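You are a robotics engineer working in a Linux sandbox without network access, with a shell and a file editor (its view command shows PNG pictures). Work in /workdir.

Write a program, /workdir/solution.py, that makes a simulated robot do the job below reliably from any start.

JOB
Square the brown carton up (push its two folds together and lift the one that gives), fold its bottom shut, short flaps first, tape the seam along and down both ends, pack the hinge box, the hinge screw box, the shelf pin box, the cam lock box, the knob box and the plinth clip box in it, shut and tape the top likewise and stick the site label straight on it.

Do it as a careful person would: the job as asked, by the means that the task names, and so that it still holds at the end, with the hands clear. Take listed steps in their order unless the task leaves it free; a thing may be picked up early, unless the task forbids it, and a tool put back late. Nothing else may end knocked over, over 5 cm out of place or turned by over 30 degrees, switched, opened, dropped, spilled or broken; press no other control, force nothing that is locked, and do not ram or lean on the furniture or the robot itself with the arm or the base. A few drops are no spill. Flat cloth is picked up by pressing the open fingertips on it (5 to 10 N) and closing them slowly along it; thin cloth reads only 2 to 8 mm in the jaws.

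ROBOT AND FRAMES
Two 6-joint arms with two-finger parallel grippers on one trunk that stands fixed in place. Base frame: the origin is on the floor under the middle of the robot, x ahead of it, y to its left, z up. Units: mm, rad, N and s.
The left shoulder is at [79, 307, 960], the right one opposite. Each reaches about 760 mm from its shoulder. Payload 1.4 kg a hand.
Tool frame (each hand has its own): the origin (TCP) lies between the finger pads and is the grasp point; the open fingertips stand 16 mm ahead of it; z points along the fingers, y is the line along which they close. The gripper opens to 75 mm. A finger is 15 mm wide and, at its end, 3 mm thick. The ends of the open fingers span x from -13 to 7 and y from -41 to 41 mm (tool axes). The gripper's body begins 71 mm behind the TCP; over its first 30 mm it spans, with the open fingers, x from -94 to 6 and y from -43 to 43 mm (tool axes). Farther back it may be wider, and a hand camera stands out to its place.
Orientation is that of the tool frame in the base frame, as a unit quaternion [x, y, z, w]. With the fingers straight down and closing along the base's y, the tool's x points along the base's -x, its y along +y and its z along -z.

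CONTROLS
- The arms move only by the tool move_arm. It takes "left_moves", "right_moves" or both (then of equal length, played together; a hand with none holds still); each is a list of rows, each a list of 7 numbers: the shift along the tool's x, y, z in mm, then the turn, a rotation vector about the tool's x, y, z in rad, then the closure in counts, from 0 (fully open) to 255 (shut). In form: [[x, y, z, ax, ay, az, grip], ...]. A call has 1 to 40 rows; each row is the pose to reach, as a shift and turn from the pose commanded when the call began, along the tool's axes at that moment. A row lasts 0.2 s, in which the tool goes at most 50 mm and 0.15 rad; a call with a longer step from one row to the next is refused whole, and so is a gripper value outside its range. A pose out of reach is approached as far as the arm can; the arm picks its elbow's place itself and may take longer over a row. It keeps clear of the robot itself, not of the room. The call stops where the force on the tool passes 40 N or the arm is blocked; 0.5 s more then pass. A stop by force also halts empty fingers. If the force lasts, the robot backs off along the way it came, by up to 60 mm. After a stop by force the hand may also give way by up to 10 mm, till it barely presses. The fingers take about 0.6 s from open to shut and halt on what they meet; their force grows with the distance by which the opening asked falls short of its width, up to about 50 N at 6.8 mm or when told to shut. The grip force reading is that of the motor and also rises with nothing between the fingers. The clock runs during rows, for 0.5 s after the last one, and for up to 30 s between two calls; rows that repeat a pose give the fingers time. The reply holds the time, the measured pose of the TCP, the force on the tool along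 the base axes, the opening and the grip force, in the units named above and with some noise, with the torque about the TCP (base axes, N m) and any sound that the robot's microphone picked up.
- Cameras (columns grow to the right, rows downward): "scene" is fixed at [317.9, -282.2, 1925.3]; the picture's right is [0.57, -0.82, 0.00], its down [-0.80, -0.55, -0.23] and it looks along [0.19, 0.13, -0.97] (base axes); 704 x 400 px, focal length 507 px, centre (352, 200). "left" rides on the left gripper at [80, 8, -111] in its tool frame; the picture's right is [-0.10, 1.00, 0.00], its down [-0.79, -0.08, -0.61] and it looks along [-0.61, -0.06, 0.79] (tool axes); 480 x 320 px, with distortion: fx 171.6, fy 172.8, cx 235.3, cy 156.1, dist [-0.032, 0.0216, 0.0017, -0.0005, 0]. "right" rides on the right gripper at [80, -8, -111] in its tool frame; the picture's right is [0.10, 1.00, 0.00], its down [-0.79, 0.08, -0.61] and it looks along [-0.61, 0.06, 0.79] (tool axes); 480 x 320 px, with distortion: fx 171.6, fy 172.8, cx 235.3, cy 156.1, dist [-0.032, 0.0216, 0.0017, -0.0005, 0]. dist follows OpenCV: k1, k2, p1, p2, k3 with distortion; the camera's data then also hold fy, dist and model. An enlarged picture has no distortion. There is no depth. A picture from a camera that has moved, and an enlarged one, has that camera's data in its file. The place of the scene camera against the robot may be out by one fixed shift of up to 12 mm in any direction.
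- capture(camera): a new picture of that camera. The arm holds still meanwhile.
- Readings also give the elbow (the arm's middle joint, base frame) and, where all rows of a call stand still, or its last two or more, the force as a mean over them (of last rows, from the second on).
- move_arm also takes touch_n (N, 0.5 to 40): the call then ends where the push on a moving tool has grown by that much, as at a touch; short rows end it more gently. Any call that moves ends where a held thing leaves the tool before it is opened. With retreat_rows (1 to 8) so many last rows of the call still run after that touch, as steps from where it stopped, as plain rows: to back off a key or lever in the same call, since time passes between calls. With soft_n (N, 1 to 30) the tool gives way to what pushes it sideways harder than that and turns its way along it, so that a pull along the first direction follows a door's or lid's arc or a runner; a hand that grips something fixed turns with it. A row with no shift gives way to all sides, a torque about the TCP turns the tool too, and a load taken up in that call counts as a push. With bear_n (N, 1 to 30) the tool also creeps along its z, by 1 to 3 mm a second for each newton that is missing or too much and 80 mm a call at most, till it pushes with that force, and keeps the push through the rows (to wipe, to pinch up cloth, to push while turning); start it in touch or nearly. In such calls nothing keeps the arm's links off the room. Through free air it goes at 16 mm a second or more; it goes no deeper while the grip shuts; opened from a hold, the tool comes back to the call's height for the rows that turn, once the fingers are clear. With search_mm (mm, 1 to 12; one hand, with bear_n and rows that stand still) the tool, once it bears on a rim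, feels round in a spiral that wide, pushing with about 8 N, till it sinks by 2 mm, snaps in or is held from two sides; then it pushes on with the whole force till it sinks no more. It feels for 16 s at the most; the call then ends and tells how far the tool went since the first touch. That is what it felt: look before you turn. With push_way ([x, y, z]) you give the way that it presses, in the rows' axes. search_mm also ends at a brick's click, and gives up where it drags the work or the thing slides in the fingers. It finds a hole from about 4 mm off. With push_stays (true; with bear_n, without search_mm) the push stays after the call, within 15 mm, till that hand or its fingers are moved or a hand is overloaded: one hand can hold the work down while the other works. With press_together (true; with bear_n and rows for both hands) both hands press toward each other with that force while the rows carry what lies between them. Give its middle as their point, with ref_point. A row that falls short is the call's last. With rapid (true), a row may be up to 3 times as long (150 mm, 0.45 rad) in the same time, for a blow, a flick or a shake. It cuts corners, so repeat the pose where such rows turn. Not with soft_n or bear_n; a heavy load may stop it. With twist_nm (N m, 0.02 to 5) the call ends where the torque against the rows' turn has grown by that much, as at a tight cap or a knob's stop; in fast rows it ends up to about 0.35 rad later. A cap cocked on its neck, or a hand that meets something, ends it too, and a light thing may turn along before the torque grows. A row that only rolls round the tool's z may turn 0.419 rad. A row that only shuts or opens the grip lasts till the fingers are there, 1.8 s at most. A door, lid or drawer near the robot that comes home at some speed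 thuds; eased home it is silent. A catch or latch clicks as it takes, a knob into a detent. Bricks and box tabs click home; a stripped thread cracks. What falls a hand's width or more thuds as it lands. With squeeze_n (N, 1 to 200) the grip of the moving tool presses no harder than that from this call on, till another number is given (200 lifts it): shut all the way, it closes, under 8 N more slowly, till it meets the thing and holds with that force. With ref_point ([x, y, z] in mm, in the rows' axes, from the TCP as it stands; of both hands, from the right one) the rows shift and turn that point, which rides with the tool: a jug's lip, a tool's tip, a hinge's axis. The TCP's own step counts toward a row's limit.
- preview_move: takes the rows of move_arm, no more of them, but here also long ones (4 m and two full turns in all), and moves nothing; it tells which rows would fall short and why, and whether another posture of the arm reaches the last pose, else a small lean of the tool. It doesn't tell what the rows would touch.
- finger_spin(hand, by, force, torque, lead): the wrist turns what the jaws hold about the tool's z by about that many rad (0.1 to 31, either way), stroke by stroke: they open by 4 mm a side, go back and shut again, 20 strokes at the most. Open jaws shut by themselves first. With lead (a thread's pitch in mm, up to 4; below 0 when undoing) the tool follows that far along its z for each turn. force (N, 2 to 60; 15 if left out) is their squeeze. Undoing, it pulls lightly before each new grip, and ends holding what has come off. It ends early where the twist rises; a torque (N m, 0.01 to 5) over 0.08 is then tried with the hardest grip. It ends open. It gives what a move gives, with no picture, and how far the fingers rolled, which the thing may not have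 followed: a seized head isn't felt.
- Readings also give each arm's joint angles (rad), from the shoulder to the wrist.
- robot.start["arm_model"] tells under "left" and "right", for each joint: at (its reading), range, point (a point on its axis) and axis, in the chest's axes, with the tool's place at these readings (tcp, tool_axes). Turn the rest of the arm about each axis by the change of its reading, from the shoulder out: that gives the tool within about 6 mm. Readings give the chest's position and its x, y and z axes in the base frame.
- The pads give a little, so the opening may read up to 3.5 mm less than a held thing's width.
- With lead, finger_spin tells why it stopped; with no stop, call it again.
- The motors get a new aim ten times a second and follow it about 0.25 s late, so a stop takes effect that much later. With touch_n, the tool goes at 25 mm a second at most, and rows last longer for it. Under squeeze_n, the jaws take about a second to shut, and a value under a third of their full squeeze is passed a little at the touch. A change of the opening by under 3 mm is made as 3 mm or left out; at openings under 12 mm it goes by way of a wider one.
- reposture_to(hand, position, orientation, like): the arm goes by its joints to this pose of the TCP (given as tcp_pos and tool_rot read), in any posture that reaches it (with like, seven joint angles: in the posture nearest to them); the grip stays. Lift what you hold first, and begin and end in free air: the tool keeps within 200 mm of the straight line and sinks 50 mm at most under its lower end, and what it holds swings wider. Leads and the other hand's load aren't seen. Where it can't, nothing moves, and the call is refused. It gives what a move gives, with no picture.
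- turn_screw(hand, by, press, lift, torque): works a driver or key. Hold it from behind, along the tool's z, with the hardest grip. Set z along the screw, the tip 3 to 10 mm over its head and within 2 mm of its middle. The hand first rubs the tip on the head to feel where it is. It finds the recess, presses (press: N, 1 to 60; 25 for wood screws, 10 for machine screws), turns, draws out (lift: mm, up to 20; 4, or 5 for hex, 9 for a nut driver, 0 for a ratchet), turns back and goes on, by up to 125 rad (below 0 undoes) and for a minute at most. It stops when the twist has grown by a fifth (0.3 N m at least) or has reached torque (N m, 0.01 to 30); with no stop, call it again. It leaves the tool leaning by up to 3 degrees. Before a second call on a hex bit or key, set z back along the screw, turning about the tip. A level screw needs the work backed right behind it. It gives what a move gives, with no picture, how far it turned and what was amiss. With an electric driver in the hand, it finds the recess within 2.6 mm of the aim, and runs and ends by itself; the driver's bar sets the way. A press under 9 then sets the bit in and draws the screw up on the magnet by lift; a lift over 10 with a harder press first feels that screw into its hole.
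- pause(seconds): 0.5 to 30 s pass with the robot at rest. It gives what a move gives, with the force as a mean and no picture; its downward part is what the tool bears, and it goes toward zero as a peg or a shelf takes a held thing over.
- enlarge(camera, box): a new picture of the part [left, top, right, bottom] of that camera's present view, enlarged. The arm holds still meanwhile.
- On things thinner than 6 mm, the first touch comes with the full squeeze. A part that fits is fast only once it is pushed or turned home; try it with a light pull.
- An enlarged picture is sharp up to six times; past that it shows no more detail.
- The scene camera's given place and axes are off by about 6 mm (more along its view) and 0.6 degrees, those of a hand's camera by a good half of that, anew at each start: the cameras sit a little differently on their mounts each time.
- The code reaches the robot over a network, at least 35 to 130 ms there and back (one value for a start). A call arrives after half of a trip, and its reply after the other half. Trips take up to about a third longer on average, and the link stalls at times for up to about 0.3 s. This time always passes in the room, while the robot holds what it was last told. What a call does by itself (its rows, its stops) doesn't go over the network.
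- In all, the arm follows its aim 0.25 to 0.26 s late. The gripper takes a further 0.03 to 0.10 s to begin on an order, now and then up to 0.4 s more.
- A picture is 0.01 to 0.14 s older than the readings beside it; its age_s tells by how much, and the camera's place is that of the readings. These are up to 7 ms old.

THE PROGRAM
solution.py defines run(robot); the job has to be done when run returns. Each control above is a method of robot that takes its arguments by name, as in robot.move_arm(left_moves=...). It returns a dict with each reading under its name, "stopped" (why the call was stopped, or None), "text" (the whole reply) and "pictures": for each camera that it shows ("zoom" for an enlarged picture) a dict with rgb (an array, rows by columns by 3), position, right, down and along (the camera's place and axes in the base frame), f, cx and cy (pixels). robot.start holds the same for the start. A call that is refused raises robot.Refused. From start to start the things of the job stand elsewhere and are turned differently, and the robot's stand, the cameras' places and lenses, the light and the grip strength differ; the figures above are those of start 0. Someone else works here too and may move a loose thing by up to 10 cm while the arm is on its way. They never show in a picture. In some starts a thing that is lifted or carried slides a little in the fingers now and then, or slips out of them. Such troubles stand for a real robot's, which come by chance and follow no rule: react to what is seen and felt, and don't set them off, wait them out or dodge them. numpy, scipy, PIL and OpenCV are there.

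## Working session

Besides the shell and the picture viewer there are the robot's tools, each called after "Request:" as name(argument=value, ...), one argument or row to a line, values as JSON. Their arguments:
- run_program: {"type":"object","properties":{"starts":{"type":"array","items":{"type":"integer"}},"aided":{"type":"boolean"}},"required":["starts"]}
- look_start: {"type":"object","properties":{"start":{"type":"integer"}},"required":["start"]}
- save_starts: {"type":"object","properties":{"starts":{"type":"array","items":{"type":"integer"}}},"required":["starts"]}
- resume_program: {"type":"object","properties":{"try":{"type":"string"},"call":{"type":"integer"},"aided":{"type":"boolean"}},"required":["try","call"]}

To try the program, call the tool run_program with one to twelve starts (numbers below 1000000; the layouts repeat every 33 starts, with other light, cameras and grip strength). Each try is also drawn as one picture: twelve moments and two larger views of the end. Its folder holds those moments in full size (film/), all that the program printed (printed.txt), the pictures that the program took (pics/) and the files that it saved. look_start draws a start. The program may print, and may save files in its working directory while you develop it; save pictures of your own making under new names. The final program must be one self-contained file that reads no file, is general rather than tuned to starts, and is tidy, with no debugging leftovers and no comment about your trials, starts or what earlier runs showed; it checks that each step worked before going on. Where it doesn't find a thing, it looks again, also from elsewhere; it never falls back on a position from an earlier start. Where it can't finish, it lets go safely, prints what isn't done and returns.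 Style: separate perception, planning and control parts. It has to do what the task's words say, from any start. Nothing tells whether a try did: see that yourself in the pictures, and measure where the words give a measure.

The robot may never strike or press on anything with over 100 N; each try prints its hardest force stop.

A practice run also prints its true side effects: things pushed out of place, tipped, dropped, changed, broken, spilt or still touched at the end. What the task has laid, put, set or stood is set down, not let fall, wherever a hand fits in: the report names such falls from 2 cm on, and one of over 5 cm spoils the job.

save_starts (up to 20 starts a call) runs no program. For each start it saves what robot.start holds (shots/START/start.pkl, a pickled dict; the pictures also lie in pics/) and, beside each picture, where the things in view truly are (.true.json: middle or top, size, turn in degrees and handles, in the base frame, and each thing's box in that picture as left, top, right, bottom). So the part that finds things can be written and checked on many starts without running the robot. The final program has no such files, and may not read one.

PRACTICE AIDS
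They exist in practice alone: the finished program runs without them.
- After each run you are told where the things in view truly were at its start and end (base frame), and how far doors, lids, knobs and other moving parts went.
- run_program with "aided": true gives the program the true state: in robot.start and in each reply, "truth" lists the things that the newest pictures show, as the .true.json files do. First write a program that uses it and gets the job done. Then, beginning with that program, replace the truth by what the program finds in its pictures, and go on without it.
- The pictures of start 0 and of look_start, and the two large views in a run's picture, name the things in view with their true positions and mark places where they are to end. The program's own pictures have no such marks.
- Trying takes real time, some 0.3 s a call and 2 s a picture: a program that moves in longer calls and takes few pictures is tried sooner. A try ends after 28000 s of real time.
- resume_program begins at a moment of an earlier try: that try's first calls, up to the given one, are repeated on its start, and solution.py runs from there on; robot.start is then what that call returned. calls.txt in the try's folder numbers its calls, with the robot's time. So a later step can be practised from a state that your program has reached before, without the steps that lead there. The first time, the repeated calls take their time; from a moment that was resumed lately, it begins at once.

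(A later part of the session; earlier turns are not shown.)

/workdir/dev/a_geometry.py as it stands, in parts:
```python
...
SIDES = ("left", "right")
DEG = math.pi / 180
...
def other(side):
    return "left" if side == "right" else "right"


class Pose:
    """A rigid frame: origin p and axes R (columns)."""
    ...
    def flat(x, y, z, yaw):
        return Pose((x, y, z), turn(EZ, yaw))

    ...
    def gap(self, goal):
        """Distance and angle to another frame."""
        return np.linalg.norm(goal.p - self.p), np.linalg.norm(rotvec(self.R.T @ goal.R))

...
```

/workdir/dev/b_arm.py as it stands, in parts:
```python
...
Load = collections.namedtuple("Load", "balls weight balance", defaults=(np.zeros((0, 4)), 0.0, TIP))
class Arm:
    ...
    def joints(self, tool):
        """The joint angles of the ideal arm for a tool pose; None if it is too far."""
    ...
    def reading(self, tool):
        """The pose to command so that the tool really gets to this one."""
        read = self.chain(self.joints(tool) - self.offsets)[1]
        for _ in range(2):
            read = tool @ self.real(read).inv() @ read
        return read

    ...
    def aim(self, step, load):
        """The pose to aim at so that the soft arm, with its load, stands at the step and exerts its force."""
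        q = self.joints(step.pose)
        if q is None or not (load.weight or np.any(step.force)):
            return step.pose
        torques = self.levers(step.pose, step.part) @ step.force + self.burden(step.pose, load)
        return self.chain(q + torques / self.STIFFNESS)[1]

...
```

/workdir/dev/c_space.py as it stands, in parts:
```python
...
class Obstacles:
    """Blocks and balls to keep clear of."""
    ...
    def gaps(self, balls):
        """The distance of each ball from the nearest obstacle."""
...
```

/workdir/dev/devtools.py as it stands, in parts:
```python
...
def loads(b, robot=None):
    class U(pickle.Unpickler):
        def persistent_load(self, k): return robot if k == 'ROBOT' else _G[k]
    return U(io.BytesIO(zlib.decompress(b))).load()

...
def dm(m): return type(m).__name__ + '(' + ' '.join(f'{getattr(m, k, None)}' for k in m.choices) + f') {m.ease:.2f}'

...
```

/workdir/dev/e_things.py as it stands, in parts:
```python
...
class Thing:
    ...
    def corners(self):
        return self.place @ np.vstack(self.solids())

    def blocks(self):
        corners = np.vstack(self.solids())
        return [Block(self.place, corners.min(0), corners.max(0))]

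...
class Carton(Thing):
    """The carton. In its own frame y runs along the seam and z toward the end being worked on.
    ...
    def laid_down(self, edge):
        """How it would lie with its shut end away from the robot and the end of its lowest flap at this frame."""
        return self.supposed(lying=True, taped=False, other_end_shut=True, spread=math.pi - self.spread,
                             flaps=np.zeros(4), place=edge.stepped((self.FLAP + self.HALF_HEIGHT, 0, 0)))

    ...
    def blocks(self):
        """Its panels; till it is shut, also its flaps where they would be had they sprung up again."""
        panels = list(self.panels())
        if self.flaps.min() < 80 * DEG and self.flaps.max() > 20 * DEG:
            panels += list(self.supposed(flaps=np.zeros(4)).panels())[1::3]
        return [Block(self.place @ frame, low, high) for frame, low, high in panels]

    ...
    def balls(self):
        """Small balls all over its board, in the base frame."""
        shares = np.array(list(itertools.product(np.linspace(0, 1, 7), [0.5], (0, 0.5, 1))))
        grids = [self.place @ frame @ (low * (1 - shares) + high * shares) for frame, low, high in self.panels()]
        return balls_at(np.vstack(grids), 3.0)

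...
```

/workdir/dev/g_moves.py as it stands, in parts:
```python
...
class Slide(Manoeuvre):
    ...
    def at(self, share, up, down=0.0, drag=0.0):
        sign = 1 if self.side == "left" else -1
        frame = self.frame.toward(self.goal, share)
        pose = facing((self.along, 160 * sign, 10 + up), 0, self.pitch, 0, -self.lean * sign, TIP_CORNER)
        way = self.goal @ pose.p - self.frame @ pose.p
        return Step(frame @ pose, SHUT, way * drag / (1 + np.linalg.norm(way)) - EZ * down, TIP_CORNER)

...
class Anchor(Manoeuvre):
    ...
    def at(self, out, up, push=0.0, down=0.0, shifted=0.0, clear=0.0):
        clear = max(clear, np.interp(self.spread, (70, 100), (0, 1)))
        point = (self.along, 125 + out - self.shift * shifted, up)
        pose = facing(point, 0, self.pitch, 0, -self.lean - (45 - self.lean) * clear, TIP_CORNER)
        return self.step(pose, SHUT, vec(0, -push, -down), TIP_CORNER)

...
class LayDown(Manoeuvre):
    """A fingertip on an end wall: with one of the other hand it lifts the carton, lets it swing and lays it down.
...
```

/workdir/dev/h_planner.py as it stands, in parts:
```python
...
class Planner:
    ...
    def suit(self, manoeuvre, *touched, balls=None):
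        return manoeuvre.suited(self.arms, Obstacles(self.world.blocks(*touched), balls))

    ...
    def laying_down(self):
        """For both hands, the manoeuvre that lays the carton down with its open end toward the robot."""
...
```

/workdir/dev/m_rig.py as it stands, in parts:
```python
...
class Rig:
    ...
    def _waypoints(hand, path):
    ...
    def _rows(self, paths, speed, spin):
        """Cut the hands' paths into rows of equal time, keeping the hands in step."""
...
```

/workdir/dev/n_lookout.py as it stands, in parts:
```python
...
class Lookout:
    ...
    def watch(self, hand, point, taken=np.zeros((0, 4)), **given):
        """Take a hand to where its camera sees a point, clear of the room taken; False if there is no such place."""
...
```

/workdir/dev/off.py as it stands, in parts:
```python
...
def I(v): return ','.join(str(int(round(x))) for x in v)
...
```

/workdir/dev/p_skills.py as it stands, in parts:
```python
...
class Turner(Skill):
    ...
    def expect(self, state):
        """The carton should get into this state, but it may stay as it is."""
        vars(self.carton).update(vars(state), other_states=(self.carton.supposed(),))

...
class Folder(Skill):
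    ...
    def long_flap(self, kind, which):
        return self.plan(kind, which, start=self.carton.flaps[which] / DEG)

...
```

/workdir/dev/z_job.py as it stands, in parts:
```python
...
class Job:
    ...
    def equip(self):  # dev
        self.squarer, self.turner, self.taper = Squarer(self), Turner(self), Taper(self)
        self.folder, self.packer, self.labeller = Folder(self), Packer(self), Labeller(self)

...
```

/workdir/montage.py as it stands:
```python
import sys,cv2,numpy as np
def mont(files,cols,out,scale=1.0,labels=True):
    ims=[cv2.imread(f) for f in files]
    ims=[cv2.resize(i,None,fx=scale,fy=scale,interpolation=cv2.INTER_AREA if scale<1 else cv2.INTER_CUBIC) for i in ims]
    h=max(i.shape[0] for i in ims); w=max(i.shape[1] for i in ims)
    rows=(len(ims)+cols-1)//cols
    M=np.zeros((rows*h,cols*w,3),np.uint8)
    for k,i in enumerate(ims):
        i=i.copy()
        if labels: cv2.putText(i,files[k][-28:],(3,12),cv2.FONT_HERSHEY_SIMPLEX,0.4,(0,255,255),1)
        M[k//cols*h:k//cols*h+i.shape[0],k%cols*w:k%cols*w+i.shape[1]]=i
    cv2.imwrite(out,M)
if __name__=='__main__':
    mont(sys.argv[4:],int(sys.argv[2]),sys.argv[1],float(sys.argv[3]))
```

View /tmp/m.png

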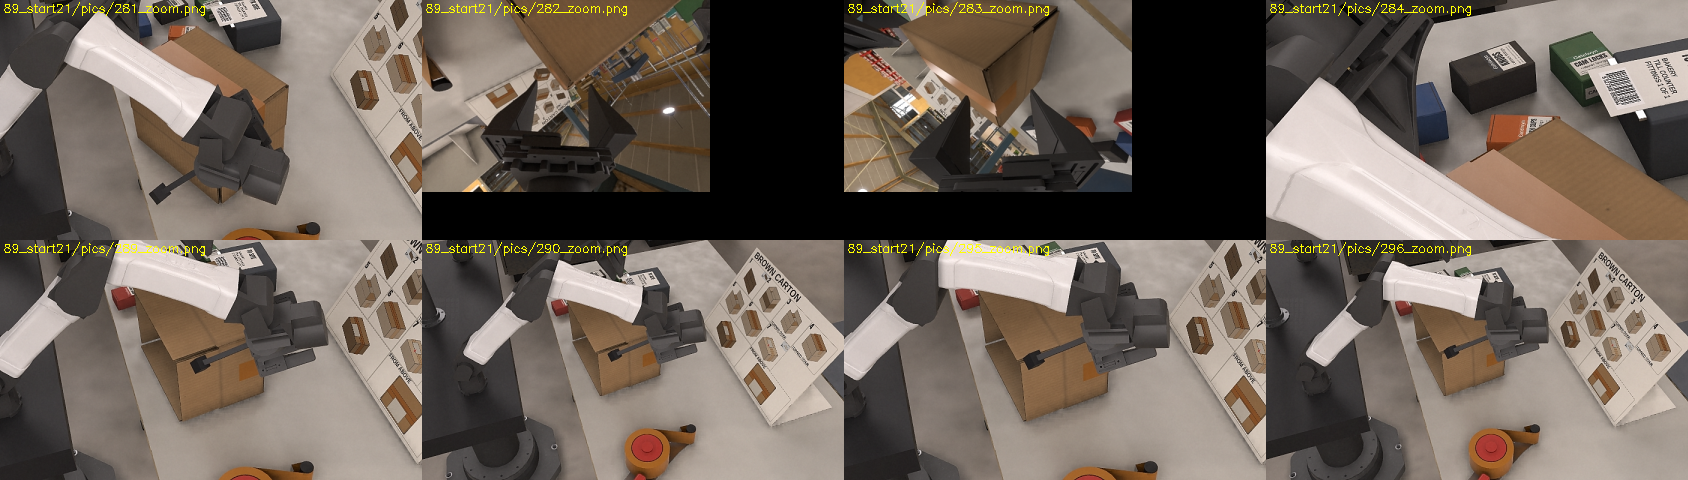

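```bash
cd /workdir; grep -n -i "refus" runs/089_start22/calls.txt; head -3 runs/089_start22/calls.txt; awk '$2>150 && $2<300' runs/089_start22/calls.txt | awk '{printf "%s %s %s; ", $1,$2,substr($4,1,3)}'; echo; grep -l "refused" runs/0[6-9]*/log.txt; grep -h -B4 -A2 "refused" runs/0[6-9]*/log.txt | cut -c1-200 | head -40; ls runs/089_start22/pics/*.png | sed -n 24,60p | xargs -n1 basename | tr '\n' ' '
```

```text
1 3.7 s move_arm
2 4.5 s reposture_to
3 7.4 s move_arm
85 153.1 mov; 86 153.2 enl; 87 153.3 enl; 88 153.3 enl; 89 153.7 enl; 90 157.2 mov; 91 159.6 mov; 92 162.0 mov; 93 167.4 mov; 94 168.8 mov; 95 168.8 enl; 96 168.9 enl; 97 168.9 enl; 98 177.7 mov; 99 177.7 enl; 100 177.8 enl; 101 177.9 enl; 102 179.3 mov; 103 181.3 mov; 104 182.5 mov; 105 184.1 mov; 106 185.4 mov; 107 187.0 mov; 108 187.1 enl; 109 187.1 enl; 110 193.5 mov; 111 196.3 mov; 112 196.3 enl; 113 196.4 enl; 114 196.5 enl; 115 197.9 mov; 116 201.9 mov; 117 205.1 mov; 118 208.7 mov; 119 213.9 mov; 120 215.5 mov; 121 220.3 mov; 122 223.1 mov; 123 225.5 mov; 124 227.5 mov; 125 227.6 enl; 126 227.6 enl; 127 227.7 enl; 128 231.7 mov; 129 232.4 rep; 130 235.0 mov; 131 235.8 rep; 132 235.8 enl; 133 235.9 enl; 134 236.0 enl; 135 238.6 mov; 136 241.0 mov; 137 243.0 mov; 138 243.1 enl; 139 243.1 enl; 140 243.5 enl; 141 246.9 mov; 142 250.7 mov; 143 250.8 enl; 144 250.8 enl; 145 250.9 enl; 146 252.4 mov; 147 255.0 mov; 148 257.2 mov; 149 261.1 mov; 150 261.9 mov; 151 263.7 mov; 152 265.6 mov; 153 265.6 enl; 154 265.7 enl; 155 265.8 enl; 156 266.4 enl; 157 266.5 enl; 158 266.6 enl; 159 271.0 mov; 160 271.7 rep; 161 271.8 enl; 162 271.9 enl; 163 271.9 enl; 164 276.3 mov; 165 279.5 mov; 166 280.3 rep; 167 280.4 enl; 168 280.4 enl; 169 280.5 enl; 170 280.9 enl; 171 281.1 enl; 172 281.1 enl; 173 282.7 mov; 174 285.5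 mov; 175 287.2 mov; 176 288.0 mov; 177 289.6 mov; 178 291.4 mov; 179 291.4 enl; 180 291.5 enl; 181 291.5 enl; 182 293.1 mov; 183 294.6 mov; 184 294.7 enl; 185 294.7 enl; 186 294.8 enl; 187 296.3 mov; 188 299.3 mov; 
079_zoom.png 080_zoom.png 081_zoom.png 082_zoom.png 101_zoom.png 102_zoom.png 103_zoom.png 106_zoom.png 107_zoom.png 108_zoom.png 109_zoom.png 116_zoom.png 117_zoom.png 118_zoom.png 121_zoom.png 122_zoom.png 123_zoom.png 130_zoom.png 132_zoom.png 135_zoom.png 136_zoom.png 137_zoom.png 151_zoom.png 152_zoom.png 153_zoom.png 159_zoom.png 160_zoom.png 161_zoom.png 165_zoom.png 166_zoom.png 167_zoom.png 171_zoom.png 172_zoom.png 173_zoom.png 183_zoom.png 184_zoom.png 185_zoom.png 
```

```bash
cd /workdir/dev; sed -n 300,600p p_skills.py
```

```text
        self.rig.move(100, left=left.leaving(), right=straddle.bracing())
        if not self.carton.other_end_shut:
            self.rig.move(30, settle=5, right=[straddle.at(*row) for row in Straddle.SQUEEZING[3:]])
            st('squeezed', ['right']); peek()  # dev
        self.rig.move(100, right=[straddle.at(*row) for row in Straddle.LEAVING])
        self.carton.flaps = vec(64, 64 if self.carton.other_end_shut else 82, 0, 0) * DEG
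        self.look_at_carton(4, (10, 10, 3, 3))

    def tuck_left_flap(self):
        """Overbend the left flap so that it stays down by itself."""
        straddle, = self.approach(self.carton, self.plan(Straddle, Carton.LEFT, inward=-1))
        self.rig.move(80, right=[straddle.at(*row) for row in Straddle.SQUEEZING[:3]])
        st('straddle', ['right']); peek()  # dev
        self.rig.move(30, settle=5, right=[straddle.at(*row) for row in Straddle.SQUEEZING[3:]])
        st('squeezed', ['right']); peek()  # dev
        self.rig.move(100, right=[straddle.at(*row) for row in Straddle.LEAVING])
        self.carton.flaps[Carton.LEFT] = 82 * DEG
        self.look_at_carton(4, (10, 3, 3, 3))

    def long_flap(self, kind, which):
        return self.plan(kind, which, start=self.carton.flaps[which] / DEG)

    def crease_far_flap(self):
        """Where the right flap can't be overbent, the right hand keeps it down till the far flap reaches over it."""
        flap = self.long_flap(FarFlap, Carton.FAR)
        if self.carton.other_end_shut:
            hold, flap = self.approach(self.carton, self.plan(HoldDown, Carton.RIGHT), flap)
            self.take_flap(flap)
            self.rig.move(60, settle=1, right=[hold.at(35), hold.at(0, 4)])
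            self.rig.move(80, left=flap.bending(flap.start, 45))
            st('far 45'); peek()  # dev
            self.rig.move(100, right=[hold.at(0), hold.at(100)])
            self.finish_crease(flap, 45)
        else:
            self.eyes.watch(self.right, self.carton.top().p)
            flap, = self.approach(self.carton, flap)
            self.take_flap(flap)
            self.finish_crease(flap, flap.start)

    def take_flap(self, flap):
        self.rig.move(100, left=flap.at(flap.start, 40))
        self.pinch(self.left, flap.at(flap.start), 35, flap.outline()[:1])
        self.rig.move(80, left=flap.at(flap.start, down=10))

    def finish_crease(self, flap, angle):
        self.rig.move(80, settle=3, left=flap.bending(angle, 80))
        st('80', ['left']); peek()  # dev
        self.rig.move(80, left=[flap.at(each, down=down) for each, down in ((70, 8), (60, 5), (50, 2), (40, 0))])
        self.rig.move(100, left=[20.0, 20.0, flap.outline()[-1]])
        self.carton.flaps[[Carton.RIGHT, Carton.FAR]] = 84 * DEG, 40 * DEG
        self.look_at_carton(3, (3, 3, 10, 10))

    def shut(self):
        """Bring both long flaps down; the left hand stays pressing them."""
        if self.carton.flaps[2:].min() > 72 * DEG:
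            press, = self.approach(self.carton, Press(self.carton.top()))
            self.rig.move(100, settle=1, left=press.outline())
        else:
            clasp, press = self.clasp(), Press(self.carton.top())
            self.rig.travel(self.left, press.at(40), self.world.blocks())
            self.rig.move(100, settle=1, left=press.outline()[1:], right=[clasp.at(0, force, 45) for force in (19, 0)])
            self.rig.move(right=clasp.at(60, 0, 45))
        self.left.busy, self.right.busy = True, False
        st('pressed', ['left']); log('   press', press.frame.inv() @ self.left.at @ TIP_CORNER); peek()  # dev
        if (press.frame.inv() @ self.left.at @ TIP_CORNER)[2] > 10:
            raise Trouble("the long flaps do not lie flat")

    def clasp(self):
        """The right hand takes both long flaps down and holds them flat; the left one helps if they stand high."""
        clasp = self.planner.suit(Clasp(self.carton.top()), self.carton)
        if self.carton.flaps[2:].min() > 46 * DEG:
            clasp, = self.approach(self.carton, clasp)
            self.rig.move(60, right=[clasp.at(*row) for row in ((48, 0), (30, 6), (17, 12))])
        else:
            clasp = self.hand_over(*self.approach(self.carton, clasp, self.long_flap(NearFlap, Carton.NEAR)))
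        self.rig.move(60, settle=1, right=clasp.at(0, 19, 45))
        st('flat')  # dev
        self.right.busy = True
        self.look_at_carton(3, 2, flaps=np.full(4, math.pi / 2))
        if self.eyes.long_flap_stands():
            raise Trouble("a long flap got away")
        return clasp

    def hand_over(self, clasp, flap):
        """The left hand folds the near flap and lets go when the right hand bears on both long flaps."""
        self.take_flap(flap)
        self.rig.move(80, left=flap.bending(flap.start, flap.end))
        self.left.busy, self.carton.flaps[Carton.NEAR] = True, flap.end * DEG
        self.look_at_carton(3, 2)
        clasp, self.left.busy = clasp.varied(frame=self.carton.top(), slant=0.3), False
        self.rig.travel(self.right, clasp.at(100), self.world.blocks())
        self.rig.move(60, settle=2, right=[clasp.at(*row) for row in ((48, 0), (32, 6), (17, 8))])
        st('clasp'); peek()  # dev
        self.rig.move(100, left=[flap.at(flap.end), 20.0, flap.outline()[-1]], right=clasp.at(17, 14))
        return clasp


class Taper(Skill):
    """Handles the tape gun."""

    seen_in_hand = None

    def lay_gun(self, goal):
        carry = self.pick(self.gun, self.planner.carrying_gun(goal), 18).laying()
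        self.rig.move(80, right=carry.at(18, SHUT))
        self.put(self.gun, carry)

    def park_gun(self):
        for _ in range(3):
            if place := self.planner.gun_parking():
                self.lay_gun(place)
            if not place or self.planner.holding_gun(self.gun.place).ease > 0.3:
                return

    def return_gun(self):
        self.lay_gun(self.planner.gun_return())
        shift, angle = self.gun.place.gap(self.gun.home)
        if shift > 43 or angle > 26 * DEG:
            raise Trouble("the tape gun does not lie as it was found")

    def tape(self):
        hold = self.job.persist(self.take_gun, functools.partial(self.eyes.find, self.gun))
        stroke, steady = self.start_strip(hold)
        stroke = self.lead(stroke, Stroke.FIRST_CORNER, Stroke.FIRST_HALF[0])
        stroke, first_laid = self.roll(stroke, Stroke.FIRST_HALF, -EZ * Stroke.TOP_PUSH)
        self.carton.taped |= self.rig.heard.count("rip") >= 3
        if not self.carton.taped:
            raise Trouble("the tape did not stick to the flaps")
        self.rig.move(120, settle=1, left=steady.entry())
        stroke, second_laid = self.roll(stroke, Stroke.SECOND_HALF, -EZ * Stroke.TOP_PUSH)
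        stroke = self.lead(stroke, Stroke.LAST_CORNER, Stroke.SINKING[0])
        stroke, end_laid = self.roll(stroke, Stroke.SINKING, -EY * Stroke.WALL_PUSH)
        self.rig.move(60, right=[stroke.at(*row) for row in Stroke.CUTTING])
        self.rig.move(100, right=[stroke.at(*row) for row in Stroke.LEAVING])
        self.rig.move(120, left=[steady.at(0), steady.at(60)])
        self.left.busy = False
        self.bring(self.gun, hold)
        if not (first_laid and second_laid and end_laid):
            raise Trouble("the strip of tape has a gap")

    def take_gun(self):
        if self.planner.holding_gun(self.gun.place).ease < 0.3:
            self.park_gun()
        hold = self.seize(self.gun, self.planner.holding_gun(self.gun.place))
        self.seen_in_hand = self.eyes.gun_in_hand(hold.grasp().inv())
        self.lift(self.gun, hold, hold.rise)
        self.line_up([self.planner.taping(hold.grasp())], self.carton.top().p)
        return hold

    def present_grasp(self, grasp):
        """The grasp, changed by as much as the gun has slid in the fingers since it was last seen."""
        before, self.seen_in_hand = self.seen_in_hand, self.eyes.gun_in_hand(self.seen_in_hand)
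        return grasp @ before @ self.seen_in_hand.inv()

    def start_strip(self, hold):
        """Tape the right wall; returns the stroke and the way to steady the carton for its second half."""
        self.approach(self.carton, self.planner.taping(hold.grasp()))
        stroke = self.planner.taping(self.present_grasp(hold.grasp()))
        steady = self.planner.steadying(stroke, self.carton)
        log('plan', dm(stroke), dm(steady))  # dev
        if min(stroke.ease, steady.ease + 0.5) < 0:
            raise Trouble("the hands have no room to run the tape")
        self.rig.move(60, right=[stroke.outline()[0], stroke.at(*Stroke.RISING[0])])
        stroke, laid = self.roll(stroke, Stroke.RISING, EY * Stroke.WALL_PUSH)
        if not laid:
            raise Trouble("the tape did not stick")
        return stroke, steady

    def lead(self, stroke, rows, landing):
        """Take the roller round a corner; returns the stroke suited to where the gun and the carton then are."""
        self.rig.move(60, settle=1, right=[self.right.at, *(stroke.at(*row) for row in rows)])
        stroke = stroke.varied(grasp=self.present_grasp(stroke.grasp))
        _, yielded, higher = self.carton.top().inv() @ stroke.frame.p
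        if abs(yielded) > 8:
            self.look_at_carton()
            stroke = stroke.varied(frame=self.carton.top().moved(EZ * higher))
        self.rig.move(60, right=[stroke.at(*rows[-1]), stroke.at(*landing)])
        return stroke

    def roll(self, stroke, rows, force):
        """Roll along a face, trimming the aim of the soft arm.

        Returns the stroke shifted to where the face was felt, and whether tape was heard to run out unbroken.
        """
        way, trim = force / np.linalg.norm(force), np.zeros(3)
        self.rig.heard.clear()
        for row in rows:
            self.rig.move(60, right=stroke.at(*row, force, trim))
            error = stroke.roller(self.right.at) - (0, *row[:2])
            log('   roller', row, 'arms', round(Obstacles(World.STAND[:1], self.left.balls()).gaps(self.right.balls()[:-14]).min()), round(Obstacles(World.STAND[:1], self.left.balls()).gaps(self.right.balls()[-14:]).min()), I(error), 'trim', I(trim), 'push', stroke.frame.R.T @ self.right.push(stroke.grasp.inv() @ Gun.ROLLER))  # dev
            if np.abs(error).max() > 24:
                raise Trouble("the gun's roller has lost its way")
            stroke = stroke.varied(frame=stroke.frame.stepped(way * np.clip(error @ way, -8, 4)))
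            trim = trim - 0.5 * (error - way * (error @ way))
        return stroke, "rip" in self.rig.heard and "snap" not in self.rig.heard


class Packer(Skill):
    """Puts the boxes into the carton."""

    box = None

    def pack(self):
        for _ in range(4 * len(self.world.boxes)):
            if not self.world.loose_boxes():
                return
            self.job.persist(self.pack_next, self.look_again, 5)
        raise Trouble("a box cannot be brought within the right hand's reach")

    def look_again(self):
        """The box that was being handled may have fallen into the carton, onto its end or against another."""
        box = self.box
        if box.loose and self.carton.surrounds(box.place.p):
            box.loose = False
            self.carton.contents += (box,)
        elif box.loose:
            self.job.persist(functools.partial(self.eyes.find, box), self.topple)
        self.eyes.boxes_moved()

    def topple(self):
        self.eyes.glimpse(self.box)
        sweep = self.planner.sweeping(self.box)
        log('plan', dm(sweep), sweep.side, sweep.course, I(self.box.place.p))  # dev
        if sweep.ease > 0:
            self.line_up([sweep], self.box.place.p)
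            self.rig.move(60, **{sweep.side: sweep.outline()[1:]})
            self.box.place = self.box.place.moved(50 * vec(cos(sweep.course), sin(sweep.course), 0))

    def pack_next(self):
        """Stow the next box, or bring it to a place from which it can be stowed."""
        if not self.world.loose_boxes():
            return
        grasp, *laying = self.planner.next_box()
        self.box = grasp.box
        if laying:
            hand, idle = self.rig.hands[grasp.side], self.rig.hands[other(grasp.side)]
            self.eyes.give_way(idle, laying[0].frame.p, np.vstack([each.balls(hand.arm) for each in (grasp, *laying)]))
            self.pick(grasp.box, grasp, grasp.rise)
            self.bring(grasp.box, *laying)
        else:
            self.stow(self.pick(grasp.box, grasp, grasp.rise))

    def stow(self, grasp):
        box, opening = grasp.box, grasp.box.width + 6
        stow, = self.job.persist(lambda: self.approach(self.carton, self.planner.stowing(grasp)))
        self.rig.move(120, right=stow.at(45, SHUT))
        self.rig.move(50, settle=1, right=stow.at(-3, SHUT))
        st('down', ['right']); log('   off', stow.frame.R.T @ (self.right.at.p - stow.at(0, SHUT).pose.p))  # dev
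        if not self.right.holds(box) or self.right.at.gap(stow.at(0, SHUT).pose)[0] > 16:
            self.rig.move(120, right=[stow.at(45, SHUT), stow.above(SHUT)])
            raise Trouble(f"the {box.name} did not get down to its place in the carton")
        self.right.set_free()
        box.place = stow.frame @ stow.slot
        self.carton.contents += (box,)
        self.rig.move(120, right=[stow.at(0, SHUT), *[opening] * 3, stow.at(45, opening), stow.above(opening)])
        view = self.eyes.view("right"); cv2.imwrite(f'peek_{self.rig.robot.n:04d}.jpg', overlay(view, self.carton.contents)); t = self.rig.robot.truth.get(box.name)  # dev
        log('   missing', box.missing_from(view), 'slot', I(box.place.p), round(box.place.yaw / DEG), t and (t['centre'], t['yaw'], t.get('tilt')))  # dev


class Labeller(Skill):
    """Sticks the label on the shut carton."""

    def stick(self):
        label = self.world.label
        if not label.loose:
            return
        grasp, laying = self.planner.labelling()
        hand = self.rig.hands[grasp.side]
        self.pick(label, grasp, grasp.rise)
        laying = self.lined_up(*self.approach(self.carton, laying))
        self.rig.move(40, settle=1, **{hand.side: [laying.outline()[0], *laying.lowering()]})
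        hand.set_free()
        st('laid', [hand.side]); peek(laying.frame.p + (0, 0, 75), 100)  # dev
        self.rig.move(40, **{hand.side: [12.0] * 3 + laying.leaving()})

    def lined_up(self, laying):
        """The manoeuvre, shifted and turned by as much as the label is seen to hang off its course."""
        self.rig.hands[laying.side].load = Load()
        expected = laying.frame.stepped(laying.hover())
        hanging = HangingLabel(expected, laying.pitch)
        idle = self.rig.hands[other(laying.side)]
        self.eyes.watch(idle, hanging.corners().mean(0), distance=250, slope=42, bearing=90)
        self.eyes.find(hanging)
        if expected.gap(hanging.place)[1] < 2.2 * DEG:
            hanging.place = Pose(hanging.place.p, expected.R)
        self.world.label.place = laying.frame
        return laying.varied(frame=expected @ hanging.place.inv() @ laying.frame)

    def smooth(self):
        label = self.world.label
        self.eyes.find(label)
        dab, = self.approach(self.carton, self.planner.dabbing())
        self.rig.move(90, right=[*dab.dabs(), dab.outline()[0]])
        self.eyes.watch(self.right, dab.frame.p)
        self.eyes.find(self.carton)
        self.eyes.find(label)
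        corners = self.carton.top().inv() @ label.corners()
        askew = abs(wrap(label.place.yaw - self.carton.place.yaw - math.pi / 2, math.pi))
        log('   label', I(corners.mean(0)), askew / DEG, {k: v for k, v in self.rig.robot.truth.get('site label', {}).items() if k != 'box'})  # dev
        if askew > 5 * DEG or np.any(np.abs(corners[:, :2]) > (Carton.HALF_WIDTH + 2, Carton.HALF_LENGTH)):
            print(f"Not done well: the label is {askew / DEG:.0f} degrees askew or reaches over an edge.")
```

```bash
cd /workdir; P=runs/089_start22/pics; ls $P/*.png | sed -n 58,82p | xargs -n1 basename | tr '\n' ' '; python3 montage.py /tmp/m.png 3 0.62 $P/171_zoom.png $P/172_zoom.png $P/173_zoom.png $P/183_zoom.png $P/184_zoom.png $P/185_zoom.png $(ls $P/*.png | sed -n 67,75p); grep -h -c "left the tool" runs/08[0-6]*/log.txt | tr '\n' ' '; grep -h -B2 -A2 "left hand): the held" runs/086*/log.txt runs/090*/log.txt | cut -c1-170 | head -50
```

```text
183_zoom.png 184_zoom.png 185_zoom.png 186_zoom.png 187_zoom.png 188_zoom.png 191_zoom.png 192_zoom.png 193_zoom.png 198_zoom.png 199_zoom.png 200_zoom.png 201_zoom.png 202_zoom.png 203_zoom.png 211_zoom.png 212_zoom.png 213_zoom.png 216_zoom.png 217_zoom.png 218_zoom.png 226_zoom.png 227_zoom.png 228_zoom.png 233_zoom.png 4 2 4 1 3 1 1 1 0 2 2 1 4 1 1 2 3 3 0 2 2 2 1 2 1 2 0 
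```

View /tmp/m.png

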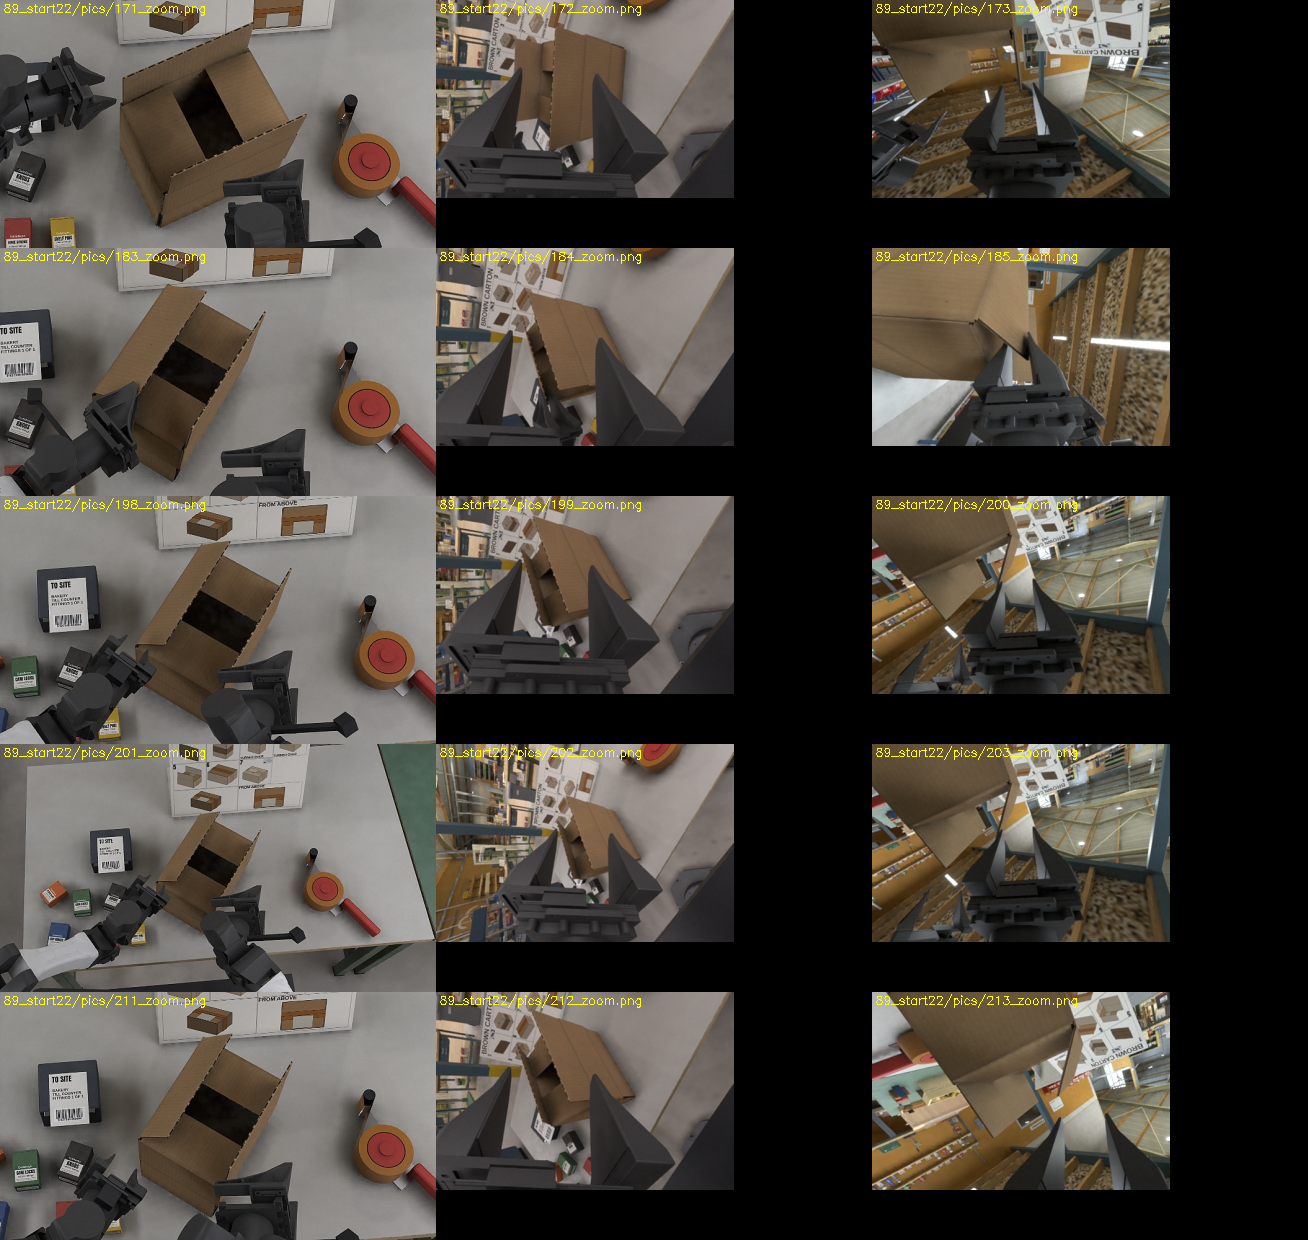

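```bash
cd /workdir; awk '/checkpoint 07/,/checkpoint 08/' runs/090_start22/log.txt | cut -c1-200; N=$(grep "checkpoint 07" runs/090_start22/log.txt | awk '{print $5}'); sed -n "${N},$((N+16))p" runs/090_start22/calls.txt | awk '{printf "%s %s %s; ", $1,$2,substr($4,1,3)}'; echo; cat dev/dry.py; grep -n "class FarFlap" -B52 -A22 dev/g_moves.py | sed -n 1,90p
```

```text
== checkpoint 07 call 151 t250 -> crease_far_flap
plan FarFlap(12) 1.00
[156]  saw carton by srl [0.34, 0.7] at 455,-291/21 moved -3,0/0.3 spread 88 flaps 78,99,-1,-1
[160] 80 | l tip 447,-205,931 lag 20,-27,115 push 0,0,-9 g2.9
    truth: carton 383,-319,876 yaw -68.0 tilt 90, bbf 81, bw 92, lbf 89, lw 88, rbf 90
[166]  saw carton by srl [0.31, 0.77] at 456,-291/21 moved 1,0/0.2 spread 89 flaps 80,86,-1,39
    truth: carton 383,-321,876 yaw -69.0 tilt 90, bbf 41, bw 92, lbf 84, lw 88
== checkpoint 08 call 167 t273 -> seal
151 249.5 pau; 152 252.7 mov; 153 256.5 mov; 154 256.5 enl; 155 256.6 enl; 156 256.7 enl; 157 258.2 mov; 158 261.0 mov; 159 263.2 mov; 160 267.0 mov; 161 267.0 enl; 162 269.8 mov; 163 271.6 mov; 164 271.6 enl; 165 271.7 enl; 166 271.8 enl; 167 273.2 pau; 
# dry.py: run /workdir/solution.py against an ideal robot (no physics)
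import pickle,sys,os,numpy as np
os.chdir('/tmp'); G={}; import re; src=open('/workdir/solution.py').read(); i=src.index('    def approach(self, thing'); src=src[:i]+re.sub(r'if [^\n]*\.gap [^\n]*:','if 0:',src[i:]); src=src.replace('if not 7 < flat - self.span() < 32','if 0').replace('if self.span() < 380','if 0').replace('if np.abs(error).max() > 24','if 0').replace('TIP_CORNER)[2] > 10','TIP_CORNER)[2] > 1000'); exec(compile(src,'/workdir/solution.py','exec'),G)
Pose,Rotation,SIDES=G['Pose'],G['Rotation'],G['SIDES']
class Fake:
    class Refused(Exception): pass
    def __init__(s):
        s.start=pickle.load(open(f'/workdir/shots/{sys.argv[1] if len(sys.argv)>1 else 7}/start.pkl','rb')); s.pics=s.start['pictures']; s.clock=0
        s.P={h:Pose(s.start[h+'_tcp_pos'],Rotation.from_quat(s.start[h+'_tool_rot']).as_matrix()) for h in SIDES}; s.g={h:0 for h in SIDES}
        if G['RESUME']:
            H=G['loads'](G['RESUME'][0])[1].rig.hands; s.P={h:H[h].told for h in SIDES}; s.g={h:255-H[h].opening*3.4 for h in SIDES}
        s.start.update(s.r())
    def r(s):
        d=dict(stopped=None,text='clock heard: rip',clock=s.clock)
        for h in SIDES: d.update({h+'_tcp_pos':s.P[h].p,h+'_tool_rot':Rotation.from_matrix(s.P[h].R).as_quat(),h+'_contact_force':[0,0,0],h+'_moment':[0,0,0],h+'_finger_gap':75*(1-s.g[h]/255)})
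        return d
    def move_arm(s,**k):
        for h in SIDES:
            if h+'_moves' in k:
                P=[Pose()]+[Pose(r[:3],G['spun'](r[3:6])) for r in k[h+'_moves']]; g=np.max([a.gap(b) for a,b in zip(P,P[1:])],0); assert g[0]<50 and g[1]<.15,g
                r=k[h+'_moves'][-1]; s.P[h]=s.P[h]@P[-1]; s.g[h]=r[6]; n=len(k[h+'_moves'])
        s.clock+=n*.2+.6; return s.r()
    def reposture_to(s,hand,position,orientation): s.P[hand]=Pose(position,Rotation.from_quat(orientation).as_matrix()); return s.r()
    def pause(s,seconds): return s.r()
    def capture(s,camera): return dict(pictures=s.pics,text='clock')
    def enlarge(s,camera,box): return dict(pictures={'zoom':s.pics[camera]},text='clock')
G['DRY']=True; G['Hand'].holds=lambda s,t:True; G['Lookout'].hold_on_gun=lambda s,g:g
def survey(s):
    w=G['loads'](open('/workdir/dev/layouts.pkl','rb').read())[int(sys.argv[1])]; w.boxes.sort(key=lambda b: [k[0] for k in G['Box'].KINDS].index(b.name))
    for a,b in zip((s.world.carton,s.world.gun,s.world.label,s.world.card,*s.world.boxes),(w.carton,w.gun,w.label,w.card,*w.boxes)): a.place=b.place
    s.world.edge=round(w.edge/50-.3)*50
    for h in (s.rig.right,s.rig.left): s.step_aside(h)
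    s.world.surveyed=True
G['Lookout'].survey=survey; G['Lookout'].boxes_moved=G['Lookout'].long_flap_stands=lambda s:False; G['Lookout'].find=lambda *a,**k: None
G['log']=lambda *a: print(*[f'{x:.2f}' if isinstance(x,float) else x for x in a]) if str(a[0]).strip().startswith(('??','plan','TROUBLE','GAVE')) else None
f=Fake(); G['run'](f); print('dry ok',round(f.clock),'s')
274-
275-    def rising(self):
276-        return [self.at(-18, 0), self.at(-18, 65)]
277-
278-    def leaving(self):
279-        return [self.at(60, 20), self.at(40, 50), self.at(-30, 50)]
280-
281-    def outline(self):
282-        return [*self.backing(), *self.rising(), *(self.at(*row) for row in self.folding()[2:])]
283-
284-
285-class Straddle(Manoeuvre):
286-    """Astride a short wall, the right hand squeezes its flap so far in that it stays down.
287-
288-    The frame lies on the crease, and inward is the sign of the way along y into the carton.
289-    """
290-
291-    choices = dict(pitch=(80, 73, 66, 59))
292-    # inward, up, opening, downward force
293-    SQUEEZING = ((40, 26, 70, 1), (44, 0, 70, 6), (38, -24, 66, 8),
294-                 (36, -26, 42, 8), (24, -28, 28, 7), (14, -28, 17, 5))
295-    LEAVING = ((25, -26, 40, 0), (38, -20, 70, 0), (40, 10, 70, 0), (36, 100, 70, 0))
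296-
297-    def at(self, inward, up, opening, down=0.0, push=0.0):
298-        tip = vec(0, self.inward * opening / 2, 16)
299-        pose = facing((-8, self.inward * inward, up), 0, self.pitch - max(up, 0) / 7, 0, 18 * self.inward, tip)
300-        return self.step(pose, opening, vec(0, push, -down), tip)
301-
302-    def entry(self):
303-        return [self.at(*row) for row in (self.LEAVING[-1], *self.SQUEEZING[:2])]
304-
305-    def bracing(self, push=0.0):
306-        """Holds the flap in, which keeps the walls square, and backs the wall against the other hand."""
307-        return self.at(42, -22, 52, 8, push)
308-
309-    def outline(self):
310-        return [self.at(*row) for row in (self.LEAVING[-1], self.SQUEEZING[2], self.SQUEEZING[-1])]
311-
312-
313-class HoldDown(Manoeuvre):
314-    """The shut right hand, turned along the seam, keeps the right flap down; the frame lies on its crease."""
315-
316-    choices = dict(slant=(8, 14, 20), pitch=(100, 92, 84))
317-
318-    def at(self, up, down=0.0):
319-        pose = tilted((self.slant - 22, 52 - up / 3, up), EY, -self.slant) @ facing((0, 0, 0), -90, self.pitch)
320-        return self.step(pose, SHUT, -EZ * down)
321-
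322-    def outline(self):
323-        return [self.at(60), self.at(0, 4), self.at(100)]
324-
325-
326:class FarFlap(Manoeuvre):
327-    """The left hand pinches the end of the far flap and creases it; the frame lies on the crease."""
328-
329-    side, choices = "left", dict(pitch=(12, 20, 4, 28))
330-    inward, end, grip, way_out = -1, 38, vec(0, 99, 68), 50
331-
332-    def at(self, angle, opening=SHUT, down=0.0, out=0.0):
333-        pose = tilted((0, 0, 0), EY, angle * self.inward) @ facing(self.grip + EY * out, -90, self.pitch)
334-        return self.step(pose, opening, -EZ * down, NO_FORCE)
335-
336-    def bending(self, start, end):
337-        return [self.at(angle, down=10) for angle in np.linspace(start, end, 7)]
338-
339-    def outline(self):
340-        return [self.at(self.start, 40, out=55), self.at(self.start, down=10), self.at(80, down=10),
341-                self.at(self.end, 20, out=self.way_out)]
342-
343-
344-class NearFlap(FarFlap):
345-    """The same for the near flap, with the hand level so that its heel passes the creased far flap."""
346-
347-    choices = dict(pitch=(1, 5))
348-    inward, end, grip, way_out = 1, 72, vec(0, 107, 66), 72
```

```bash
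cd /workdir; grep -h -o "(left hand): the held" runs/0[6-9]*/log.txt | wc -l; cat > /tmp/t.py <<'E'
exec(open('/workdir/dev/off.py').read())
n,job=loads(open('/workdir/runs/090_start22/cp_07.pkl','rb').read()); job.equip()
c=job.world.carton; h=job.rig.left; P0=c.place
for dx,dy,dyaw in [(0,0,0),(0,0,3),(0,0,-3),(8,0,0),(-8,0,0),(0,8,0),(0,-8,0),(-8,8,3),(8,-8,5)]:
    c.place=Pose.flat(P0.p[0]+dx,P0.p[1]+dy,P0.p[2],P0.yaw+dyaw*DEG)
    flap=job.folder.long_flap(FarFlap,Carton.FAR)
    h.aim=h.arm.aim(flap.at(80,down=10),Load()); h.told=h.arm.reading(h.aim)
    rows=job.rig._rows({h:job.rig._waypoints(h,[flap.at(e,down=d) for e,d in ((70, 8), (60, 5), (50, 2), (40, 0))])},80,0.6)[h]
    T=[h.told]+[h.arm.reading(p) for p,_ in rows]
    print(dm(flap),I(h.arm.joints(h.aim)/DEG),[round(a.gap(b)[1],3) for a,b in zip(T,T[1:])])
E
OMP_NUM_THREADS=1 python3 /tmp/t.py
```

```text
4
FarFlap(12) 1.00 -56,51,108,-46,-2,78 [np.float64(0.072), np.float64(0.072), np.float64(0.059), np.float64(0.054), np.float64(0.054), np.float64(0.054), np.float64(0.053), np.float64(0.053), np.float64(0.058), np.float64(0.068), np.float64(0.068)]
FarFlap(12) 1.00 -57,51,108,-46,3,78 [np.float64(0.074), np.float64(0.074), np.float64(0.062), np.float64(0.057), np.float64(0.057), np.float64(0.056), np.float64(0.055), np.float64(0.055), np.float64(0.06), np.float64(0.07), np.float64(0.07)]
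FarFlap(12) 1.00 -54,51,108,-45,-7,78 [np.float64(0.069), np.float64(0.069), np.float64(0.057), np.float64(0.052), np.float64(0.052), np.float64(0.051), np.float64(0.051), np.float64(0.051), np.float64(0.055), np.float64(0.066), np.float64(0.066)]
FarFlap(12) 1.00 -55,52,107,-45,-3,78 [np.float64(0.071), np.float64(0.071), np.float64(0.059), np.float64(0.054), np.float64(0.054), np.float64(0.053), np.float64(0.053), np.float64(0.053), np.float64(0.057), np.float64(0.068), np.float64(0.068)]
FarFlap(12) 1.00 -57,50,109,-46,-1,78 [np.float64(0.072), np.float64(0.072), np.float64(0.06), np.float64(0.055), np.float64(0.055), np.float64(0.054), np.float64(0.053), np.float64(0.053), np.float64(0.058), np.float64(0.069), np.float64(0.069)]
FarFlap(12) 1.00 -55,50,110,-47,-3,78 [np.float64(0.072), np.float64(0.072), np.float64(0.059), np.float64(0.054), np.float64(0.054), np.float64(0.053), np.float64(0.053), np.float64(0.053), np.float64(0.057), np.float64(0.068), np.float64(0.068)]
FarFlap(12) 1.00 -56,52,106,-45,-1,78 [np.float64(0.072), np.float64(0.072), np.float64(0.06), np.float64(0.055), np.float64(0.055), np.float64(0.054), np.float64(0.053), np.float64(0.053), np.float64(0.058), np.float64(0.069), np.float64(0.069)]
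FarFlap(12) 1.00 -58,49,111,-48,3,78 [np.float64(0.075), np.float64(0.075), np.float64(0.062), np.float64(0.057), np.float64(0.057), np.float64(0.056), np.float64(0.055), np.float64(0.055), np.float64(0.06), np.float64(0.07), np.float64(0.07)]
FarFlap(12) 1.00 -58,53,104,-44,5,78 [np.float64(0.076), np.float64(0.076), np.float64(0.063), np.float64(0.058), np.float64(0.058), np.float64(0.057), np.float64(0.057), np.float64(0.057), np.float64(0.062), np.float64(0.072), np.float64(0.072)]
```

```bash
cd /workdir; grep -B3 -A3 "(left hand): the held" runs/0[6-9]*/log.txt | cut -c6-200 | head -40; echo; for f in runs/08[0-9]*/log.txt runs/09*/log.txt; do awk -v f=$(basename $(dirname $f)) '/== checkpoint/{s=$NF} /!!.*left the tool/{print f,s}' $f; done | awk '{print $2}' | sort | uniq -c
cat > /tmp/t.py <<'E'
exec(open('/workdir/dev/off.py').read())
n,job=loads(open('/workdir/runs/090_start21/cp_09.pkl','rb').read()); job.equip()
c=job.world.carton; P0=c.place; S0=dict(vars(c)); rig=job.rig
rig.move=lambda *a,**k: None; rig.get_in_step=lambda h:None
for dx,dy,dyaw in [(0,0,0),(15,-6,5.6),(8,0,-3)]:
    vars(c).update(S0); job.planner.rated={}
    c.place=Pose.flat(P0.p[0]+dx,P0.p[1]+dy,P0.p[2],P0.yaw+dyaw*DEG)
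    plans=job.planner.laying_down()
    for yaw in (5,14):
      goal=Pose.flat(*plans[0].goal.p,yaw*DEG); vars(c).update(S0)
      ps=[job.planner.suit(LayDown(plans[0].frame,goal=goal,side=s),c) for s in SIDES]
      for p in ps:
        h=rig.hands[p.side]; s=p.at(1,90,off=40); h.aim=s.pose; h.read=h.told=h.arm.reading(s.pose); h.gap=h.opening=s.opening
      job.turner.expect(c.laid_down(goal))
      for h in rig.hands.values():
        t=time.time()
        try: r=job.eyes.watch(h,c.corners().mean(0),distance=290)
        except Trouble as e: r=e
        print(dx,yaw,I(goal.p),[dm(p) for p in ps],h.side,r,round(time.time()-t,1),'gap',round(Obstacles(job.world.blocks(),rig.hands[other(h.side)].balls()).gaps(h.balls()).min()))
E
OMP_NUM_THREADS=1 python3 /tmp/t.py
```

```text
081_start10/log.txt-[333]  saw cam lock box by sl [0.55, 1.0] at 512,89/149 moved -1,-1/-0.4
081_start10/log.txt-[333]  saw cam lock box by sl [0.43, 0.53] at 509,84/151 moved -4,-5/2.0
081_start10/log.txt-[336] lifted | l tip 512,90,816 lag -3,2,-9 push 0,0,1 g49.3
081_start10/log.txt:   !! 338 stopped in row 5 (left hand): the held thing left the tool
081_start10/log.txt:TROUBLE 338 stopped in row 5 (left hand): the held thing left the tool; the commanded pose is now the measured one
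081_start10/log.txt-    truth: carton 541,-257,792 yaw -65.0 tilt 90, bbf 90, bw 92, lw 88
081_start10/log.txt-plan BoxGrasp(84 20 0 0) 1.00
081_start10/log.txt-[350]  saw cam lock box by srl [0.48, 1.0] at 360,-2/-0 moved -4,-1/-0.2

081_start13/log.txt-[312]  saw hinge box by sl [0.55, 0.95] at 523,154/94 moved 0,-2/-0.3
081_start13/log.txt-[312]  saw hinge box by sl [0.43, 0.52] at 515,154/95 moved -9,-2/0.8
081_start13/log.txt-[315] lifted | l tip 521,155,814 lag -3,2,-11 push 0,0,2 g51.3
081_start13/log.txt:   !! 316 stopped in row 6 (left hand): the held thing left the tool
081_start13/log.txt:TROUBLE 316 stopped in row 6 (left hand): the held thing left the tool; the commanded pose is now the measured one
081_start13/log.txt-    truth: carton 525,-267,792 yaw -66.0 tilt 90, lw 89, rw 89
081_start13/log.txt-plan BoxGrasp(55 20 0 0) 0.79
081_start13/log.txt-[330]  saw hinge box by srl [0.42, 1.0] at 500,156/75 moved 29,5/6.7

      2 
     21 bend_short_flaps
      4 pack
      2 seal
     14 tuck_left_flap
0 5 365,-230,741 ['LayDown(70 70 42) 1.00', 'LayDown(40 60 42) 1.00'] left True 0.0 gap 27
0 5 365,-230,741 ['LayDown(70 70 42) 1.00', 'LayDown(40 60 42) 1.00'] right True 0.9 gap 29
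0 14 365,-230,741 ['LayDown(70 70 42) 1.00', 'LayDown(40 60 42) 1.00'] left True 0.0 gap 27
0 14 365,-230,741 ['LayDown(70 70 42) 1.00', 'LayDown(40 60 42) 1.00'] right True 1.0 gap 30
15 5 365,-230,741 ['LayDown(70 70 42) 1.00', 'LayDown(40 70 42) 0.32'] left True 0.0 gap 27
15 5 365,-230,741 ['LayDown(70 70 42) 1.00', 'LayDown(40 70 42) 0.32'] right True 1.0 gap 30
15 14 365,-230,741 ['LayDown(70 70 42) 1.00', 'LayDown(40 60 42) 0.33'] left True 0.0 gap 27
15 14 365,-230,741 ['LayDown(70 70 42) 1.00', 'LayDown(40 60 42) 0.33'] right True 0.9 gap 30
8 5 365,-230,741 ['LayDown(70 70 42) 1.00', 'LayDown(40 60 42) 1.00'] left True 0.0 gap 27
8 5 365,-230,741 ['LayDown(70 70 42) 1.00', 'LayDown(40 60 42) 1.00'] right True 0.9 gap 29
8 14 365,-230,741 ['LayDown(70 70 42) 1.00', 'LayDown(40 60 42) 1.00'] left True 0.0 gap 27
8 14 365,-230,741 ['LayDown(70 70 42) 1.00', 'LayDown(40 60 42) 1.00'] right True 0.9 gap 30
```

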